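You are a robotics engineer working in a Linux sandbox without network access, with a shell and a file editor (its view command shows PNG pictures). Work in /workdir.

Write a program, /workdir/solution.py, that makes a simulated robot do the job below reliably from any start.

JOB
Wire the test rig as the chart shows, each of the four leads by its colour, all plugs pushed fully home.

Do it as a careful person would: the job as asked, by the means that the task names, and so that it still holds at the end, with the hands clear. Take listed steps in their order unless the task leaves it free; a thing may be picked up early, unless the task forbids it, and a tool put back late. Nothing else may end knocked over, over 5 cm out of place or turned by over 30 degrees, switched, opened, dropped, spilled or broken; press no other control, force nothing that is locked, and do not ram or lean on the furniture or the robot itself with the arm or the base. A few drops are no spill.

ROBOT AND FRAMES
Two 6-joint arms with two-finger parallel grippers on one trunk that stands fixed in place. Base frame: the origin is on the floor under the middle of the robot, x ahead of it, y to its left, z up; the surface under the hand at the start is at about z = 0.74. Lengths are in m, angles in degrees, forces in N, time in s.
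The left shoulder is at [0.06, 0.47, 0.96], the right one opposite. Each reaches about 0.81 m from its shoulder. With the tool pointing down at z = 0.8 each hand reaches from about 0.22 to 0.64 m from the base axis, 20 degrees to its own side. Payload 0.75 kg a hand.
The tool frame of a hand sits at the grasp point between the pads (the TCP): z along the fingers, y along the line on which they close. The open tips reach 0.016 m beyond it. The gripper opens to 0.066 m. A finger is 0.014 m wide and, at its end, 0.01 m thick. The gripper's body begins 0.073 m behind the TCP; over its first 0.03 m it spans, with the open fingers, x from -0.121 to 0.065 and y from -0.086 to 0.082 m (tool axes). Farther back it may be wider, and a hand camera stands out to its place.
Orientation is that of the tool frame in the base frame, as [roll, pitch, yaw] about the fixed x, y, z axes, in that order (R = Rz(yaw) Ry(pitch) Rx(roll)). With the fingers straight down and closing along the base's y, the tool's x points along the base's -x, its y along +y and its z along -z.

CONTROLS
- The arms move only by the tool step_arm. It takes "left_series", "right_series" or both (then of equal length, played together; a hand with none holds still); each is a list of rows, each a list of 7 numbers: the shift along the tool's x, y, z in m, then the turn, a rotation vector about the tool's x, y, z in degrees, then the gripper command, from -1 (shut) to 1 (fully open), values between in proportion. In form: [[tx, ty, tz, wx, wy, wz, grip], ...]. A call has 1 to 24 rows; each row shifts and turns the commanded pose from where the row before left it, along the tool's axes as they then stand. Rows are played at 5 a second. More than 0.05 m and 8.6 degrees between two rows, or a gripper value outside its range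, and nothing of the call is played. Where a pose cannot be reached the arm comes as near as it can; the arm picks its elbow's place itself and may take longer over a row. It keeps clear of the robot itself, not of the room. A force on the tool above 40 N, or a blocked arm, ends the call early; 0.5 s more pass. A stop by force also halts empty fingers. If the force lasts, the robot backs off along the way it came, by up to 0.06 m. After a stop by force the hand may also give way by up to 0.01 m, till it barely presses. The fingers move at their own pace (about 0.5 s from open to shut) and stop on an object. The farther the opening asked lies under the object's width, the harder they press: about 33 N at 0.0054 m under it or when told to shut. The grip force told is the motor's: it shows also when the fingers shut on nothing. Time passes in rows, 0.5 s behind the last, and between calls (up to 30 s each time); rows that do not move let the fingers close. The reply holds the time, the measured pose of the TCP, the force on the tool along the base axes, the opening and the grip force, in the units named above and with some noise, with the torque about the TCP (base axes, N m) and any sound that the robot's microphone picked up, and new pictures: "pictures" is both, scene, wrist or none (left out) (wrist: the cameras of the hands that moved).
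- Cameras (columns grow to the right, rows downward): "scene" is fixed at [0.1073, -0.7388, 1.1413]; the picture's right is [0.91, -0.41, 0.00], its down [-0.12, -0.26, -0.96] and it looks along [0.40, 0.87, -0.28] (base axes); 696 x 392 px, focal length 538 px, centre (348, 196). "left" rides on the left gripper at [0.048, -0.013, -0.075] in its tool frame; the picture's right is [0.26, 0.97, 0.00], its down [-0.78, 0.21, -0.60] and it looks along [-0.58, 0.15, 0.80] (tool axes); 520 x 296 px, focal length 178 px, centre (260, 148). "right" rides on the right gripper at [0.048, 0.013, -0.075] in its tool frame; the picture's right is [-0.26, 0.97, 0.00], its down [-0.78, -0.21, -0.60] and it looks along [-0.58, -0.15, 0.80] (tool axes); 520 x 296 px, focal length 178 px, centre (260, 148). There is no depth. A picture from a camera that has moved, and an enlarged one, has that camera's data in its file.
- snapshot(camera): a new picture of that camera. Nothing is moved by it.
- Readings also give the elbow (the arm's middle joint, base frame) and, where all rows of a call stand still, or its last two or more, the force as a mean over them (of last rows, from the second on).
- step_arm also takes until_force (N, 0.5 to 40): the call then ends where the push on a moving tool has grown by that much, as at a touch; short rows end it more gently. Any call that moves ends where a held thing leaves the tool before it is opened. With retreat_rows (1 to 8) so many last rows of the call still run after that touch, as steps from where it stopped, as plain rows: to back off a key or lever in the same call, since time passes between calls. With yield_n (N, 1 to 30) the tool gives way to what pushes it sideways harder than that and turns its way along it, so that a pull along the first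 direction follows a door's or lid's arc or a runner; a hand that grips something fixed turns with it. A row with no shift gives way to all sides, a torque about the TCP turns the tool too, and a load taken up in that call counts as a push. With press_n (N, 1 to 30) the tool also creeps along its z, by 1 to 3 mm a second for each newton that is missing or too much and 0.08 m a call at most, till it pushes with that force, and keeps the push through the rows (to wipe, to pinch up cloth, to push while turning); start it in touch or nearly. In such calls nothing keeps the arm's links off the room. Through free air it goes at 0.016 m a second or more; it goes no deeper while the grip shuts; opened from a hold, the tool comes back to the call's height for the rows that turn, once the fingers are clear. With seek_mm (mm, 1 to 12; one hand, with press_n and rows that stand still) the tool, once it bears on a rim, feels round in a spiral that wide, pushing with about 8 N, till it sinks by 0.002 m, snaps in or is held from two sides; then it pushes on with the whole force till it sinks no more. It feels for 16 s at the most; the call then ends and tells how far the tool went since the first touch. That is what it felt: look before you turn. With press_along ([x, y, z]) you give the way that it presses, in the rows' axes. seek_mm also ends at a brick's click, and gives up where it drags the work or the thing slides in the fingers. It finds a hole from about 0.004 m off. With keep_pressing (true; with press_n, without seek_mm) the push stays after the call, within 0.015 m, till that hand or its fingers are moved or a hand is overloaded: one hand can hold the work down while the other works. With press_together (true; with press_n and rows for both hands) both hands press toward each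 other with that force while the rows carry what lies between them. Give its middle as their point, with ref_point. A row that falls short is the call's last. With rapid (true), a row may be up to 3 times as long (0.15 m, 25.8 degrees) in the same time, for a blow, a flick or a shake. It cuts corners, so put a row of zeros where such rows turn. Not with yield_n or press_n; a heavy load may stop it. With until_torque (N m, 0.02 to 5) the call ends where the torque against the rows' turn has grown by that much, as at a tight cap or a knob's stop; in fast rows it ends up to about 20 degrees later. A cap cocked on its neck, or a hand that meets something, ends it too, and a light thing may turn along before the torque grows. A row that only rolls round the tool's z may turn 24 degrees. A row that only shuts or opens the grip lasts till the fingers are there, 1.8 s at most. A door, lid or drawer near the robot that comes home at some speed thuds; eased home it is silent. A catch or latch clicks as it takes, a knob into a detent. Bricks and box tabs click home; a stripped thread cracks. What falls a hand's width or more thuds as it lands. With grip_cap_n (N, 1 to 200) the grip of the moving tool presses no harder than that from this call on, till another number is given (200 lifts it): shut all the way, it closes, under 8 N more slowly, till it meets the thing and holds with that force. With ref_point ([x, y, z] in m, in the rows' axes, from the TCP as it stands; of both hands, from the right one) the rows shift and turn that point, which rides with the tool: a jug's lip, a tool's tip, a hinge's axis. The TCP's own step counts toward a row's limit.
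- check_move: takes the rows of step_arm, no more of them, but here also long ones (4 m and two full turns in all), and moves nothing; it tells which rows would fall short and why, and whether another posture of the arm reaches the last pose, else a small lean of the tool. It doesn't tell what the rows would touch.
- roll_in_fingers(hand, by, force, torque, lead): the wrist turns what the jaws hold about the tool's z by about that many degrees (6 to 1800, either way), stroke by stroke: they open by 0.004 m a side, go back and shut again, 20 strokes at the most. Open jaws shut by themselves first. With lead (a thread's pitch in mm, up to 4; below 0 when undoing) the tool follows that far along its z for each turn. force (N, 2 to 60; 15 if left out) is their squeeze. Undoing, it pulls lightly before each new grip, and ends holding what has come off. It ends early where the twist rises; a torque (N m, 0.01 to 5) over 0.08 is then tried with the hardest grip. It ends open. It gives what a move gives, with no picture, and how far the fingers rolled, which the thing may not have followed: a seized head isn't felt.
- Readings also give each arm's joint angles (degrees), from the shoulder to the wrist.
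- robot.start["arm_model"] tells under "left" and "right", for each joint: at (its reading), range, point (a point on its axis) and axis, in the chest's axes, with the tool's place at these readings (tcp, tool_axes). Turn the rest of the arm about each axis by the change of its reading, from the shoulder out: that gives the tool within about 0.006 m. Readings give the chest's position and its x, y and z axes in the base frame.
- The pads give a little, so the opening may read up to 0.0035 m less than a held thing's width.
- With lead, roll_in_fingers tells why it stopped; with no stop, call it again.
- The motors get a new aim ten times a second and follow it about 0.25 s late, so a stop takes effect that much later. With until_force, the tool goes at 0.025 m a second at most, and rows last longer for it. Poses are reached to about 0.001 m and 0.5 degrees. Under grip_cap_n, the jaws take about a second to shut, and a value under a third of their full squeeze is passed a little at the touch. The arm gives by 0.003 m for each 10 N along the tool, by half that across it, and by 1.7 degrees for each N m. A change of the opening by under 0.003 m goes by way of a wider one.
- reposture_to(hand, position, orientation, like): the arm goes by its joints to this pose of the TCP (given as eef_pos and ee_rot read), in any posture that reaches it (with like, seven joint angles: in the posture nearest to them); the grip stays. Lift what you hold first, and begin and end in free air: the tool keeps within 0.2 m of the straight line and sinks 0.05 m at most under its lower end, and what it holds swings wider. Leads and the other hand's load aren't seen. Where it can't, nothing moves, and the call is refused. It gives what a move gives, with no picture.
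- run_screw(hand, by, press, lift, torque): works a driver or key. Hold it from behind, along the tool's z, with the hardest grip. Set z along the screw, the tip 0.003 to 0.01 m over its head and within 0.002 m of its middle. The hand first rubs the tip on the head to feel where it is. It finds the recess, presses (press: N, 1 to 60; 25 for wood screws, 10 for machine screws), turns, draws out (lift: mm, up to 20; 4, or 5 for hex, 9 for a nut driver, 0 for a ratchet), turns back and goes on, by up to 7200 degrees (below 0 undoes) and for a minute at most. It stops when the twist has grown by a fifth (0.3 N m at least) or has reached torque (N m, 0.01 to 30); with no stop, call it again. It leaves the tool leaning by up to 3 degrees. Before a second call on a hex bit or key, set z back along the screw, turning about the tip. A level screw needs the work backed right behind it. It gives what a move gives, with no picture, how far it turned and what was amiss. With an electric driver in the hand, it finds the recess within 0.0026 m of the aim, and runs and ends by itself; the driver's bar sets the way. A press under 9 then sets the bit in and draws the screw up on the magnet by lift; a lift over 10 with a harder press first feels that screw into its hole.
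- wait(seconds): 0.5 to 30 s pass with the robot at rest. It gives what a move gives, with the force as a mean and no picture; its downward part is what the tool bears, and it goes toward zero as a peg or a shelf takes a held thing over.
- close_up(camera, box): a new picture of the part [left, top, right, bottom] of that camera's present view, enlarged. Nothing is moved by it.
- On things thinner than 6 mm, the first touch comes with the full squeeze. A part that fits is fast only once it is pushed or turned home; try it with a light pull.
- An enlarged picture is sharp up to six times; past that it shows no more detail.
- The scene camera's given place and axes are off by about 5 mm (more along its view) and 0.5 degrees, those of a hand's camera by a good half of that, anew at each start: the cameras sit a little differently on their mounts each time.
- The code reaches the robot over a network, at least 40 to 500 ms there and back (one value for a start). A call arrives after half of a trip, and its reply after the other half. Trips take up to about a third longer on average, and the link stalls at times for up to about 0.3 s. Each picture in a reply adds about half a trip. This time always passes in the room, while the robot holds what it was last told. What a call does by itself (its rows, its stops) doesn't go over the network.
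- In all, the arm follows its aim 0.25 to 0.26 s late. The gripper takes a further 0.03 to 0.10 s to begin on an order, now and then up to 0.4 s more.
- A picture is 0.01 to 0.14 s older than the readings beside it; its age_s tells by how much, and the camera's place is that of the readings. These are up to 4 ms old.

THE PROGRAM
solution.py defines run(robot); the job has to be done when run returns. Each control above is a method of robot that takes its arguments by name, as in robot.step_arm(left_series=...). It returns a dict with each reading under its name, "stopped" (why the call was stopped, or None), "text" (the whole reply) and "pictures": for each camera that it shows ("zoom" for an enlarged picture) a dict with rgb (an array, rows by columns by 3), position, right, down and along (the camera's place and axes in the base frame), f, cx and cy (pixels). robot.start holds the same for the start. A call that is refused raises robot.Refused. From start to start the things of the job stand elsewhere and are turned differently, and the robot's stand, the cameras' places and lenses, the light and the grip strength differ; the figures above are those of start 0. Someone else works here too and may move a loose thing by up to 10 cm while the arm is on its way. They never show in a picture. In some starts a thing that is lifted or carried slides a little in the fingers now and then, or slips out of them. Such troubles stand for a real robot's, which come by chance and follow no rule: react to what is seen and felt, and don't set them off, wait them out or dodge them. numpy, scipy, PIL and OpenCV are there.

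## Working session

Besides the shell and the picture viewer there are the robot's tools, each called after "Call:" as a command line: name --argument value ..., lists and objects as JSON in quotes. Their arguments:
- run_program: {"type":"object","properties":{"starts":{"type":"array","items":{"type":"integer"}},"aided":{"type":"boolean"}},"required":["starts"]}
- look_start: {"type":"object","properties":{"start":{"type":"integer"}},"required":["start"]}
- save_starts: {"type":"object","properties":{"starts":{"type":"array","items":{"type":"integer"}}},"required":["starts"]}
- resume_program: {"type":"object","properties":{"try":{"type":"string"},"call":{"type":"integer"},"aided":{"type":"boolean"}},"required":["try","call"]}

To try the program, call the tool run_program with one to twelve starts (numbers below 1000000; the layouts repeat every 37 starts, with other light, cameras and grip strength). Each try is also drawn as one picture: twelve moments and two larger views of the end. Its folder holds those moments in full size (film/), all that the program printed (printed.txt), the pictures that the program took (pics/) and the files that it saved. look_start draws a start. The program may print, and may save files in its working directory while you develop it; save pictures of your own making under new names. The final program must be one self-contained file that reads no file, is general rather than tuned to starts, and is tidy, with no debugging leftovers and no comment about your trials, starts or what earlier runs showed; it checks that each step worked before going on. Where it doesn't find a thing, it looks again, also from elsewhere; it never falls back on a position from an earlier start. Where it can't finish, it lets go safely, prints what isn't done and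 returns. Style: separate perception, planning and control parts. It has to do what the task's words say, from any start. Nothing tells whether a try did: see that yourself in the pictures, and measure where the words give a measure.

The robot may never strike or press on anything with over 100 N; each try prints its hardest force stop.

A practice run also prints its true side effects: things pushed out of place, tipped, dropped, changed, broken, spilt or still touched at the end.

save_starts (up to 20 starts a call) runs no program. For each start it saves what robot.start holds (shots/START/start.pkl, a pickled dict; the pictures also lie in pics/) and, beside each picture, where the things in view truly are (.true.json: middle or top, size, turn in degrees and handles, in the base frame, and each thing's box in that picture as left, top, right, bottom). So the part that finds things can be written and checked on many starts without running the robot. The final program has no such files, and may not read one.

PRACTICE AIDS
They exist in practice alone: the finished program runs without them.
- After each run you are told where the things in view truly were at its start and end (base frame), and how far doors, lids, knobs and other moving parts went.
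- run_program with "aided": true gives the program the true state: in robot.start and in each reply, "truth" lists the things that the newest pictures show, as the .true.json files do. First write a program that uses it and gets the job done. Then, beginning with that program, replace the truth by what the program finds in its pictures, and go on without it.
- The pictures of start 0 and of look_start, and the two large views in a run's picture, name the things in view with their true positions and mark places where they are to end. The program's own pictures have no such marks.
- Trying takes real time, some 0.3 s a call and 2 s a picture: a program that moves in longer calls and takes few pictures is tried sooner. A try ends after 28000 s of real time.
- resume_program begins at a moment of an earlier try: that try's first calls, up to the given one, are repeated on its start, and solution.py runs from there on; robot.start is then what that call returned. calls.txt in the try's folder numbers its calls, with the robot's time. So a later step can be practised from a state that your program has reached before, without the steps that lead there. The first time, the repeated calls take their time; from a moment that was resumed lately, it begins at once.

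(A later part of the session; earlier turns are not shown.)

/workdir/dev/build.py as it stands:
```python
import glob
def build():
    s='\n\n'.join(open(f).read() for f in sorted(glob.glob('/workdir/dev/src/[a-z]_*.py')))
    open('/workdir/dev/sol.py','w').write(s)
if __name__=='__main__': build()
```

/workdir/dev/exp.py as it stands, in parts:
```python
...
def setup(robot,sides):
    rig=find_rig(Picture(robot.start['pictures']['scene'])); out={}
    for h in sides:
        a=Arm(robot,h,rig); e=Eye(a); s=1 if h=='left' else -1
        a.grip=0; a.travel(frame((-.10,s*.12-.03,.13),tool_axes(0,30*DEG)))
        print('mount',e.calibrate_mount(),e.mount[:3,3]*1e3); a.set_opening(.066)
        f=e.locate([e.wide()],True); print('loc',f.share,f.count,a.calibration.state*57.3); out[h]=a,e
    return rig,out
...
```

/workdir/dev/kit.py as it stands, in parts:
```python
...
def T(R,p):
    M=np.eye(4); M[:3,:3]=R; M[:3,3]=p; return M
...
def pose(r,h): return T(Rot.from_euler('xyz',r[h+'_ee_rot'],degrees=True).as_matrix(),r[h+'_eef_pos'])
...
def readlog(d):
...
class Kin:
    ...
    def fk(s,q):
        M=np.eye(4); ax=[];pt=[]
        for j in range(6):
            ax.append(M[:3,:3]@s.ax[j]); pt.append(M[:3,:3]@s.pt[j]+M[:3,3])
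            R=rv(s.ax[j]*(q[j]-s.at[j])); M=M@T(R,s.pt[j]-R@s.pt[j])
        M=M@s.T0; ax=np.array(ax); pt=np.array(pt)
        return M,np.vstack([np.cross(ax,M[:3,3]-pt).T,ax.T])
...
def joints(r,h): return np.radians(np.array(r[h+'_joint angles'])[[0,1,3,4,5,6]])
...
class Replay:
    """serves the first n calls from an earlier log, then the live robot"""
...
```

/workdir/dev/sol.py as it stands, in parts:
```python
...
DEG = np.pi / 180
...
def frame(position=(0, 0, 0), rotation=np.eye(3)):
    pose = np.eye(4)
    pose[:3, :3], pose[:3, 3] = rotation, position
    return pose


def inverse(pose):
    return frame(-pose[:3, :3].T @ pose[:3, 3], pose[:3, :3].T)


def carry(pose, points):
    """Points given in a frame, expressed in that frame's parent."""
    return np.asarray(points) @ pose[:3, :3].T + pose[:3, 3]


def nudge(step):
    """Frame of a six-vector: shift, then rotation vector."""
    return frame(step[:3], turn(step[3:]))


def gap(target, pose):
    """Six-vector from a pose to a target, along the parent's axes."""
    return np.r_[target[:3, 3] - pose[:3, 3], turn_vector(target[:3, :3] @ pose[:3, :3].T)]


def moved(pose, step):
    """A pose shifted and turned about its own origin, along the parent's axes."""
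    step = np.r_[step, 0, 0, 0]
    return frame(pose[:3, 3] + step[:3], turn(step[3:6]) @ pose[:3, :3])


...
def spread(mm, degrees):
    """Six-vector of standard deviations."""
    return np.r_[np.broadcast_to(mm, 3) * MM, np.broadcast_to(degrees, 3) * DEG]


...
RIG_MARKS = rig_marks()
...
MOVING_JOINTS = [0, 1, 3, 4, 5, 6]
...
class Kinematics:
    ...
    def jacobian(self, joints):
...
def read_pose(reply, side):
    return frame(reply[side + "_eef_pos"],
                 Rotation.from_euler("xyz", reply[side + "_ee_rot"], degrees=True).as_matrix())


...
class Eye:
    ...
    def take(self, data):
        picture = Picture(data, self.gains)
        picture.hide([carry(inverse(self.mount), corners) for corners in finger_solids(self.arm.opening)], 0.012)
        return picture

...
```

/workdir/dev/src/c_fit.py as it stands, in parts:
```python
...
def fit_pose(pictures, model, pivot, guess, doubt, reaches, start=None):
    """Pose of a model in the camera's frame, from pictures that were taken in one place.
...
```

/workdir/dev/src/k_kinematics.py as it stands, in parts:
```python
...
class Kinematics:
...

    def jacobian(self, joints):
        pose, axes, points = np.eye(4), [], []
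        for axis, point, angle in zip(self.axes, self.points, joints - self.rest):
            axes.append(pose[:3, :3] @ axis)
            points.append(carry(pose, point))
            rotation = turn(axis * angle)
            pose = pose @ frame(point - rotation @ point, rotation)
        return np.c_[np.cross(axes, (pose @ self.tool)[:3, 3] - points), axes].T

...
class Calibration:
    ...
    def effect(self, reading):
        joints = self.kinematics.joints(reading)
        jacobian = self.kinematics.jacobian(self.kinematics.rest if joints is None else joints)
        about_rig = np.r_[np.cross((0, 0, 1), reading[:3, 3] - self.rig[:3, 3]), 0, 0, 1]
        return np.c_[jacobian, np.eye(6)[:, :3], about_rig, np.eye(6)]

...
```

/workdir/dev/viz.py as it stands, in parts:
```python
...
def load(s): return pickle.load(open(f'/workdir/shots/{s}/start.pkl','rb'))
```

```bash
cd /workdir; cat > dev/plot.py <<'E'
import numpy as np,cv2
COL=[(0,0,0),(0,0,255),(0,160,0),(255,0,0),(200,0,200),(0,150,200)]
def plot(series,title='',w=900,h=220,step=None):
    im=np.full((h,w,3),255,np.uint8); lo=min(np.min(s) for s in series); hi=max(np.max(s) for s in series); pad=.08*(hi-lo)+1e-9; lo-=pad; hi+=pad
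    step=step or 10**np.floor(np.log10((hi-lo)/2.5))
    Y=lambda v:h-1-(v-lo)/(hi-lo)*(h-1)
    for g in np.arange(np.ceil(lo/step),hi/step)*step: cv2.line(im,(0,int(Y(g))),(w,int(Y(g))),(225,225,225)); cv2.putText(im,'%g'%round(g,3),(0,int(Y(g))),0,.33,(90,90,90))
    for s,c in zip(series,COL):
        p=np.c_[25+np.arange(len(s))*(w-30)/(len(s)-1),Y(np.array(s))].astype(np.int32); cv2.polylines(im,[p],False,c,1,cv2.LINE_AA)
        for q in p: cv2.circle(im,tuple(q.tolist()),2,c,-1)
    cv2.putText(im,title,(40,12),0,.45,(0,0,0)); return im
E
cat > /tmp/a.py <<'E'
import sys; sys.path.insert(0,'dev')
from exp import *; from plot import plot; from grid import grid as tile
R=kit.Replay(None,'009',200); rig,o=setup(R,['right']); a,e=o['right']; L=R.log; k=a.kinematics
aim=read_pose(L[0][2],'right'); D=[]
for i,(n,arg,r) in enumerate(L):
    if n!='step_arm': continue
    for row in arg['right_series']: aim=aim@nudge(np.r_[row[:3],np.radians(row[3:6])])
    if i>6 and r['pictures']:
        a.reply=r; p=e.take(r['pictures']['right']); g=inverse(e.pose)
        f=fit_pose([p],lambda *_:RIG_MARKS,g@frame(a.pose[:3,3]),g,spread(5,2),(.05,.03,.02,.012,.007,.004))
        t=rig@inverse(e.mount@f.pose); rd=a.reading
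        D.append((aim,rd,t,np.array(r['right_joint angles'])[MOVING_JOINTS],f.share))
import pickle; pickle.dump(D,open('/tmp/D.pkl','wb'))
tipf=frame((-.012,0,.02))
A,Rd,Tr=[np.array([gap(d[j]@tipf,D[0][0]@tipf)*U for d in D]) for j in range(3)]; off=(Tr-Rd).mean(0); print(off,(Tr-Rd).std(0),min(d[4] for d in D))
ims=[plot([A[:,j],Rd[:,j],Tr[:,j]-off[j]],'xyzXYZ'[j]+' black aim, red reading, green true',h=260,step=1 if j>2 else 2) for j in(0,3,1,4,2,5)]
tile(ims,2,'view/g.png')
E
python /tmp/a.py
```

```text
mount True [ 47.4  12.4 -77.4]
loc 0.9593220338983051 566 [ 0.5  0.3  0.1 -1.  -3.4  1.5 -0.8 -0.2 -0.1 -0.1 -0.  -0.  -0.   0.4 -0.6  0.1]
[-9.9 13.  -1.8  2.8 -0.6  1. ] [0.7 0.7 0.6 0.1 0.1 0.1] 0.9417808219178082
```

View /workdir/view/g.png

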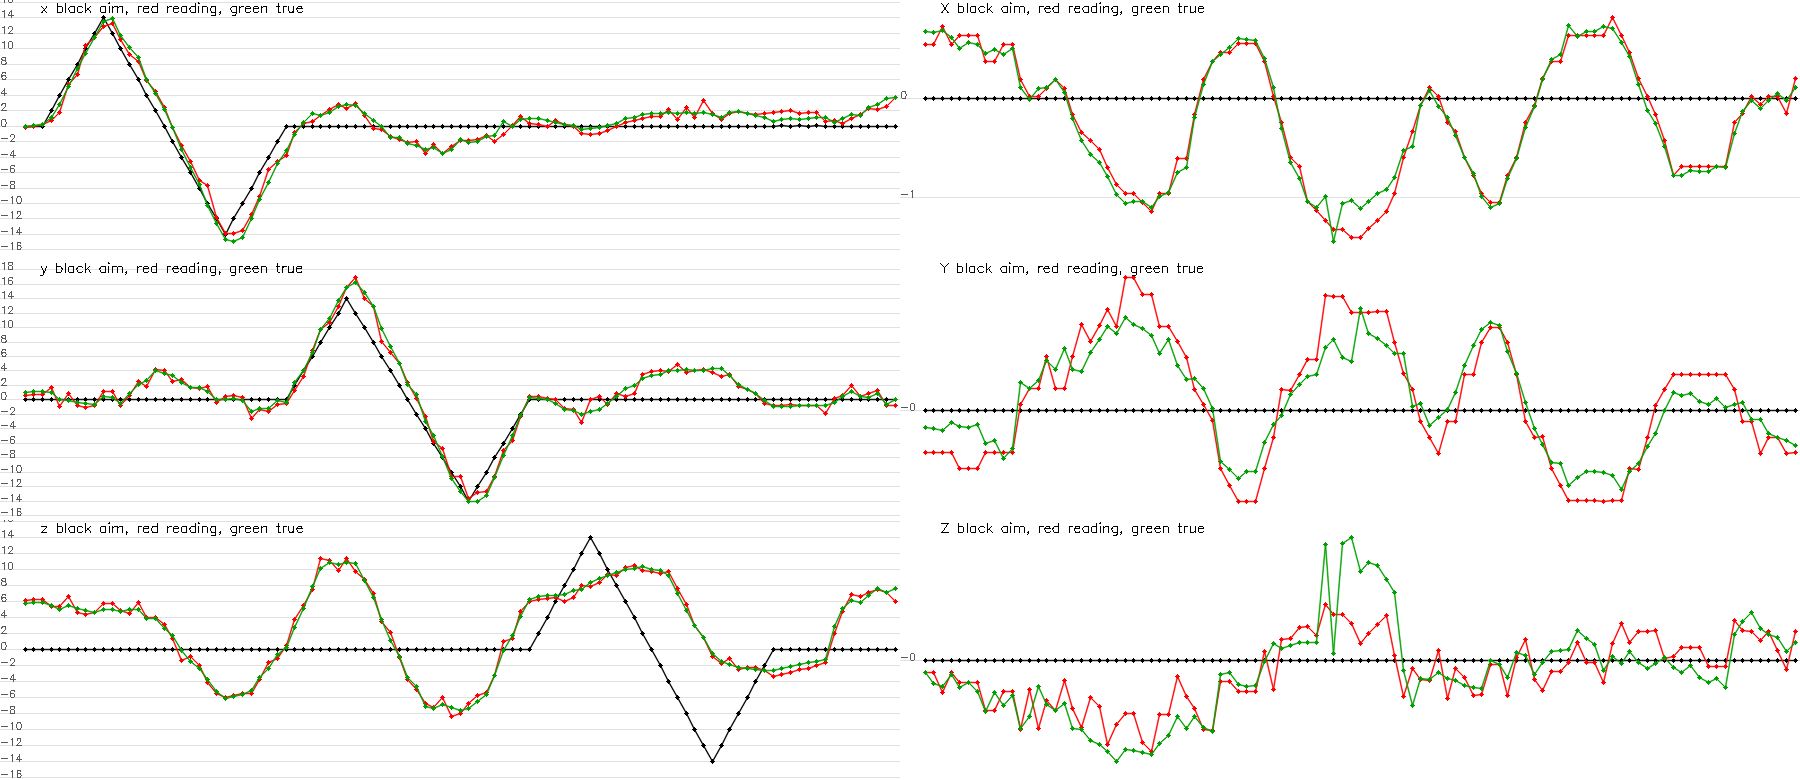

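```bash
cd /workdir; cat > /tmp/b.py <<'E'
import sys,pickle; sys.path.insert(0,'dev')
from exp import *; from plot import plot; from grid import grid as tile
D=pickle.load(open('/tmp/D.pkl','rb')); k=Kinematics(kit.readlog('runs/009_start0')[0][2],'right')
off=np.mean([gap(d[1],d[2]) for d in D],0)
C=np.array([k.joints(d[0]) for d in D])/DEG; Q=np.array([d[3] for d in D]); Q2=np.array([k.joints(d[1]) for d in D])/DEG; Tq=np.array([k.joints(moved(d[2],off)) for d in D])/DEG
print((Q2-Q).mean(0).round(2).tolist(),(Q2-Q).std(0).round(2).tolist())
Q=Q+(Q2-Q).mean(0); c0=C[0]
tile([plot([C[:,j]-c0[j],Q[:,j]-c0[j],Tq[:,j]-c0[j]],'j%d black aim, red joint reading, green true'%j,h=260,step=.5) for j in range(6)],2,'view/g.png')
print(k.jacobian(c0*DEG)[:3]*17.45,c0)
E
python /tmp/b.py
```

```text
[0.02, 0.06, -0.04, -0.04, 0.03, 0.05] [0.07, 0.13, 0.21, 0.13, 0.15, 0.14]
[[-6.7 -1.3 -3.2 -2.2 -0.4 -0. ]
 [ 5.8 -2.2 -5.3  0.2 -3.5 -0. ]
 [ 0.  -8.7 -4.9 -1.2  0.  -0. ]] [ 58.8  35.4  91.9 -37.4  46.4  83.7]
```

View /workdir/view/g.png

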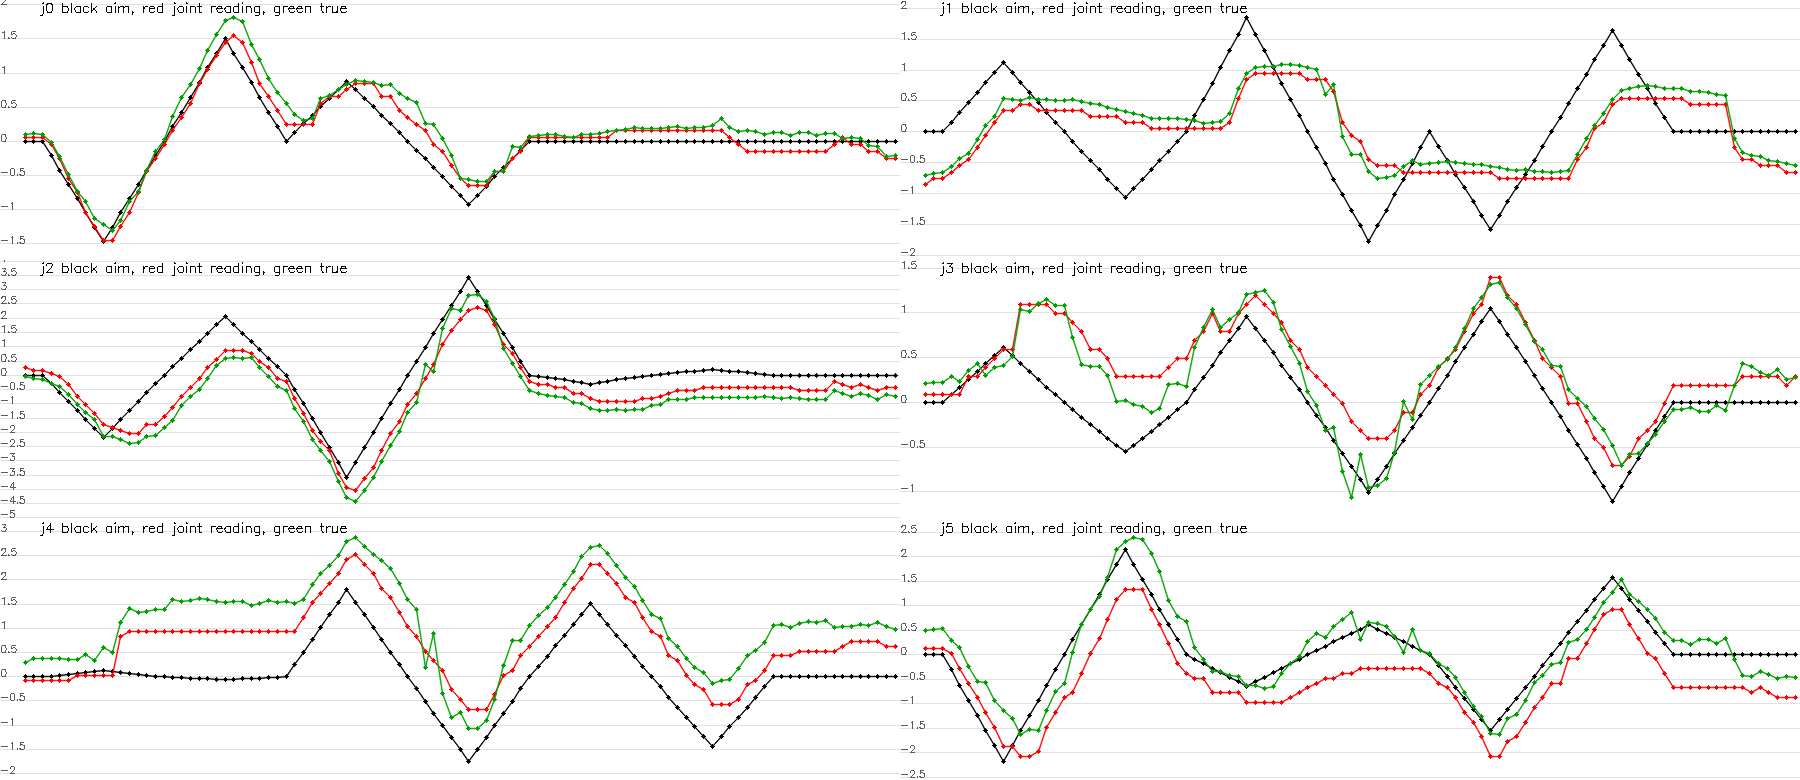

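```bash
cd /workdir; cat > /tmp/b.py <<'E'
import sys,pickle; sys.path.insert(0,'dev')
from exp import *; from plot import plot; from grid import grid as tile
ims=[]
for run,lo,hi in(('006',3,260),('008',10,94)):
    L=kit.readlog(f'runs/{run}_start0'); k=Kinematics(L[0][2],'right'); aim=read_pose(L[0][2],'right'); C=[];Q=[]
    for i,(n,a,r) in enumerate(L):
        if n!='step_arm' or 'right_series' not in a: continue
        for row in a['right_series']: aim=aim@nudge(np.r_[row[:3],np.radians(row[3:6])])
        if lo<=i<hi: C.append(k.joints(aim)/DEG); Q.append(np.array(r['right_joint angles'])[MOVING_JOINTS])
    C=np.array(C);Q=np.array(Q)
    ims.append([plot([C[:,j]-C[0,j],Q[:,j]-C[0,j]] if run=='006' else [np.r_[0,np.diff(C[:,j])].clip(-1,1),Q[:,j]-C[:,j]],run+' j%d'%j,h=190,w=1100 if run=='006' else 800,step=.5) for j in range(6)])
cv2.imwrite('view/g.png',np.hstack([np.vstack(i) for i in ims]))
E
python /tmp/b.py
```

```text
(no output)
```

View /workdir/view/g.png

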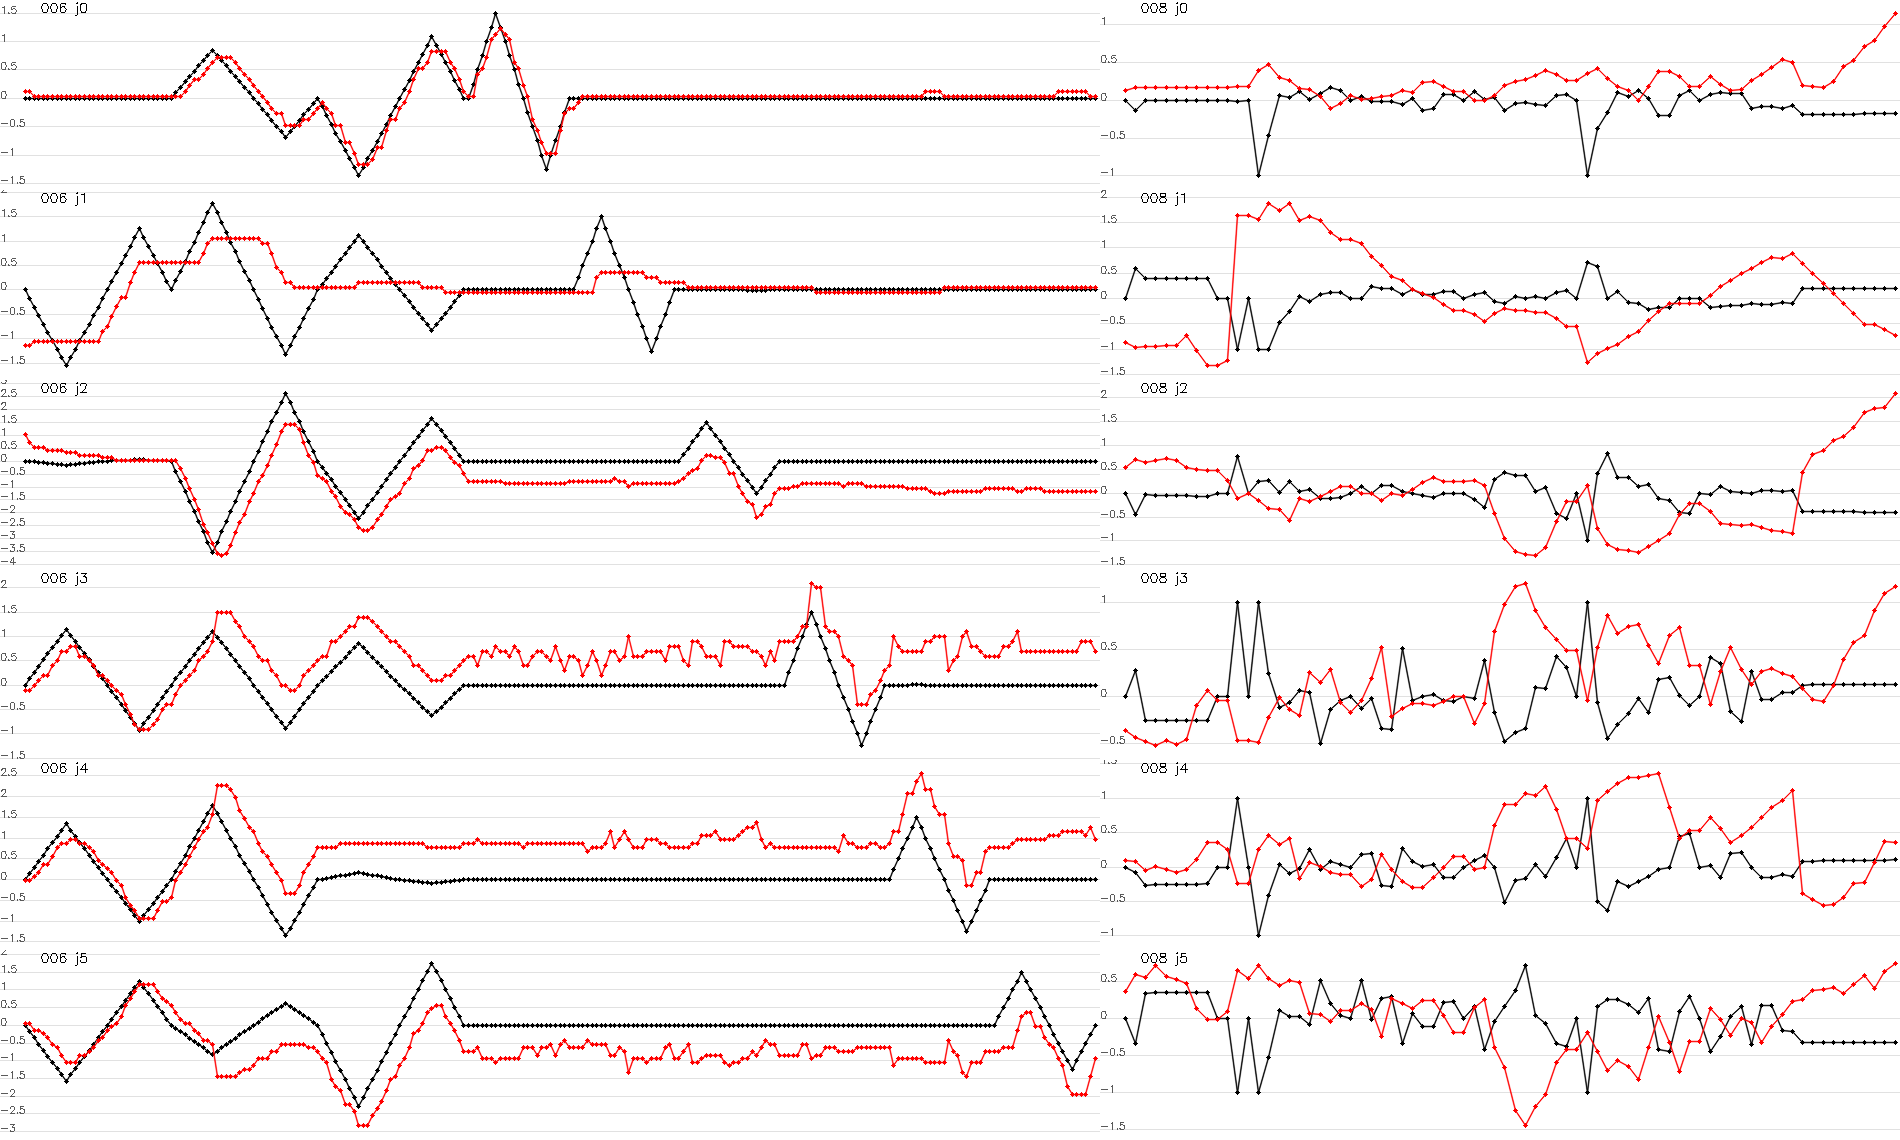

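```bash
cd /workdir; python - <<'E'
s=open('dev/src/k_kinematics.py').read()
s=s.replace('''    def jacobian(self, joints):
        pose,''','''    def chain(self, joints):
        """The tool's pose and Jacobian at these joint angles."""
        pose,''').replace('''        return np.c_[np.cross(axes, (pose @ self.tool)[:3, 3] - points), axes].T''','''        pose = pose @ self.tool
        return pose, np.c_[np.cross(axes, pose[:3, 3] - points), axes].T''').replace("self.kinematics.jacobian(self.kinematics.rest if joints is None else joints)","self.kinematics.chain(self.kinematics.rest if joints is None else joints)[1]")
open('dev/src/k_kinematics.py','w').write(s)
E
python dev/build.py; cat > /tmp/b.py <<'E'
import sys,pickle; sys.path.insert(0,'dev')
from exp import *; from plot import plot; from grid import grid as tile
np.set_printoptions(precision=2)
D=pickle.load(open('/tmp/D.pkl','rb')); k=Kinematics(kit.readlog('runs/009_start0')[0][2],'right'); tipf=frame((-.012,0,.02))
F=[k.chain(d[3]*DEG)[0] for d in D]
e1=np.array([gap(d[2]@tipf,f@tipf)*U for d,f in zip(D,F)]); e2=np.array([gap(d[1],f)*U for d,f in zip(D,F)]); print(e1.std(0),e2.mean(0),e2.std(0))
ims=[plot([e1[:,j]-e1[:,j].mean() for j in range(3)],'true - fk(joints)',step=.5)]
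R=kit.Replay(None,'008',200,True); rig,o=setup(R,['right']); a,e=o['right']; L=R.log; E=[]
for i,(n,arg,r) in enumerate(L):
    if n=='step_arm': a.reply=r
    for p in r['pictures'].values():
        if i<33: continue
        p=e.take(p); g=inverse(e.pose); f=fit_pose([p],lambda *_:RIG_MARKS,g@frame(a.pose[:3,3]),g,spread(4,.7),(.06,.05,.04,.03,.02,.012,.007,.004))
        t=rig@inverse(e.mount@f.pose); F=k.chain(np.array(a.reply['right_joint angles'])[MOVING_JOINTS]*DEG)[0]
        print(i,round(f.share,2),gap(t@tipf,F@tipf)*U,carry(inverse(rig)@t,tipf[:3,3])*1e3,a.reply['right_contact_force'])
tile(ims,1,'view/g.png')
E
python /tmp/b.py
```

```text
[0.46 0.38 0.31 0.1  0.12 0.14] [-0.03  0.17 -0.28 -0.01 -0.   -0.01] [0.59 0.71 0.6  0.08 0.07 0.08]
mount True [ 47.42  12.38 -77.34]
loc 0.9655172413793104 560 [ 0.52  0.21  0.1  -0.94 -3.15  1.59 -0.77 -0.21 -0.09 -0.1  -0.02 -0.   -0.02  0.4  -0.63  0.04]
33 0.84 [-9.09 12.69 -2.33  2.91 -0.66  1.07] [  -9.51 -163.7    42.67] [0.6, 0.0, -1.5]
34 0.45 [-9.85  8.63 -2.05  3.08 -1.28  1.13] [ -10.29 -167.75   42.95] [0.6, 0.0, -1.5]
45 0.82 [-9.42 13.29 -2.49  2.93 -0.72  1.17] [ -10.08 -166.62   41.75] [-2.0, -3.8, 0.6]
46 0.73 [-10.13  13.06  -2.2    3.06  -1.3    1.25] [ -10.8  -166.84   42.05] [-2.0, -3.8, 0.6]
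57 0.87 [-8.99 12.57 -2.51  2.98 -0.95  1.15] [ -10.57 -166.15   41.3 ] [-3.0, -1.9, 0.4]
58 0.65 [-9.78 12.22 -1.84  3.24 -1.27  1.46] [ -11.36 -166.5    41.97] [-3.0, -1.9, 0.4]
70 0.83 [-7.74 12.57 -1.97  2.8  -1.19  0.72] [  -4.22 -165.22   41.79] [-0.6, -3.2, -0.8]
71 0.63 [-8.49 12.36 -1.59  2.96 -1.77  0.79] [  -4.97 -165.43   42.18] [-0.6, -3.2, -0.8]
84 0.41 [-8.99  8.36 -1.15  3.03 -2.04  0.89] [  -2.24 -170.93   41.7 ] [-2.6, -2.2, -1.0]
88 0.41 [-9.28  8.16 -1.48  2.91 -2.06  0.75] [  -1.32 -170.23   43.58] [-9.8, -6.8, -1.6]
92 0.32 [-9.02  7.92 -1.41  3.02 -1.98  0.65] [  -0.89 -170.22   43.58] [-19.7, -13.3, 2.9]
96 0.35 [-9.14  7.66 -1.54  3.   -1.95  0.64] [  -0.75 -170.15   42.62] [-28.7, -18.5, 6.7]
100 0.42 [-8.58  8.26 -1.16  2.95 -2.06  0.56] [  -1.4  -170.21   40.84] [-4.8, -3.0, 0.4]
```

View /workdir/view/g.png

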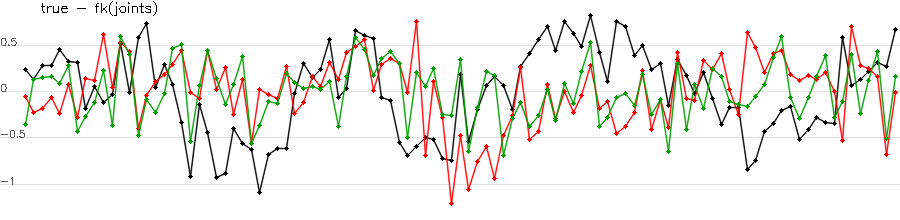

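```bash
cd /workdir; cat > /tmp/b.py <<'E'
import sys,pickle; sys.path.insert(0,'dev')
from exp import *; from plot import plot; from grid import grid as tile
np.set_printoptions(precision=2)
C=[];Q=[];Tq=[]
for run,lo,hi in(('009',3,260),('008',10,97)):
    L=kit.readlog(f'runs/{run}_start0'); k=Kinematics(L[0][2],'right'); aim=read_pose(L[0][2],'right')
    for i,(n,a,r) in enumerate(L):
        if n!='step_arm' or 'right_series' not in a: continue
        for row in a['right_series']: aim=aim@nudge(np.r_[row[:3],np.radians(row[3:6])])
        if lo<=i<hi and not r['stopped']:
            q=np.array(r['right_joint angles'])[MOVING_JOINTS]; C.append(k.joints(aim)/DEG); Q.append(q)
            Tq.append(-k.chain(q*DEG)[1].T@np.r_[r.get('right_mean force',r['right_contact_force']),r['right_torque']])
C,Q,Tq=map(np.array,(C,Q,Tq)); d=C-Q; ims=[]
for j in range(6):
    s=slice(-16,None); kk=np.polyfit(d[s,j],Tq[s,j],1); print(j,kk,kk[0]*57.3)
    ims.append(plot([d[:,j],Tq[:,j]/np.array([80,80,80,10,10,10])[j]*57.3],'j%d c-q black, tau/k red'%j,h=200,step=.5))
tile(ims,2,'view/g.png')
E
python /tmp/b.py
```

```text
0 [2.2  0.21] 126.03932684062575
1 [-1.   -1.47] -57.258593821434914
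2 [ 2.84 -0.98] 162.517627148658
3 [ 1.46 -0.01] 83.53455693179015
4 [ 0.32 -1.62] 18.526713719747633
5 [0.09 0.03] 5.289276752368344
```

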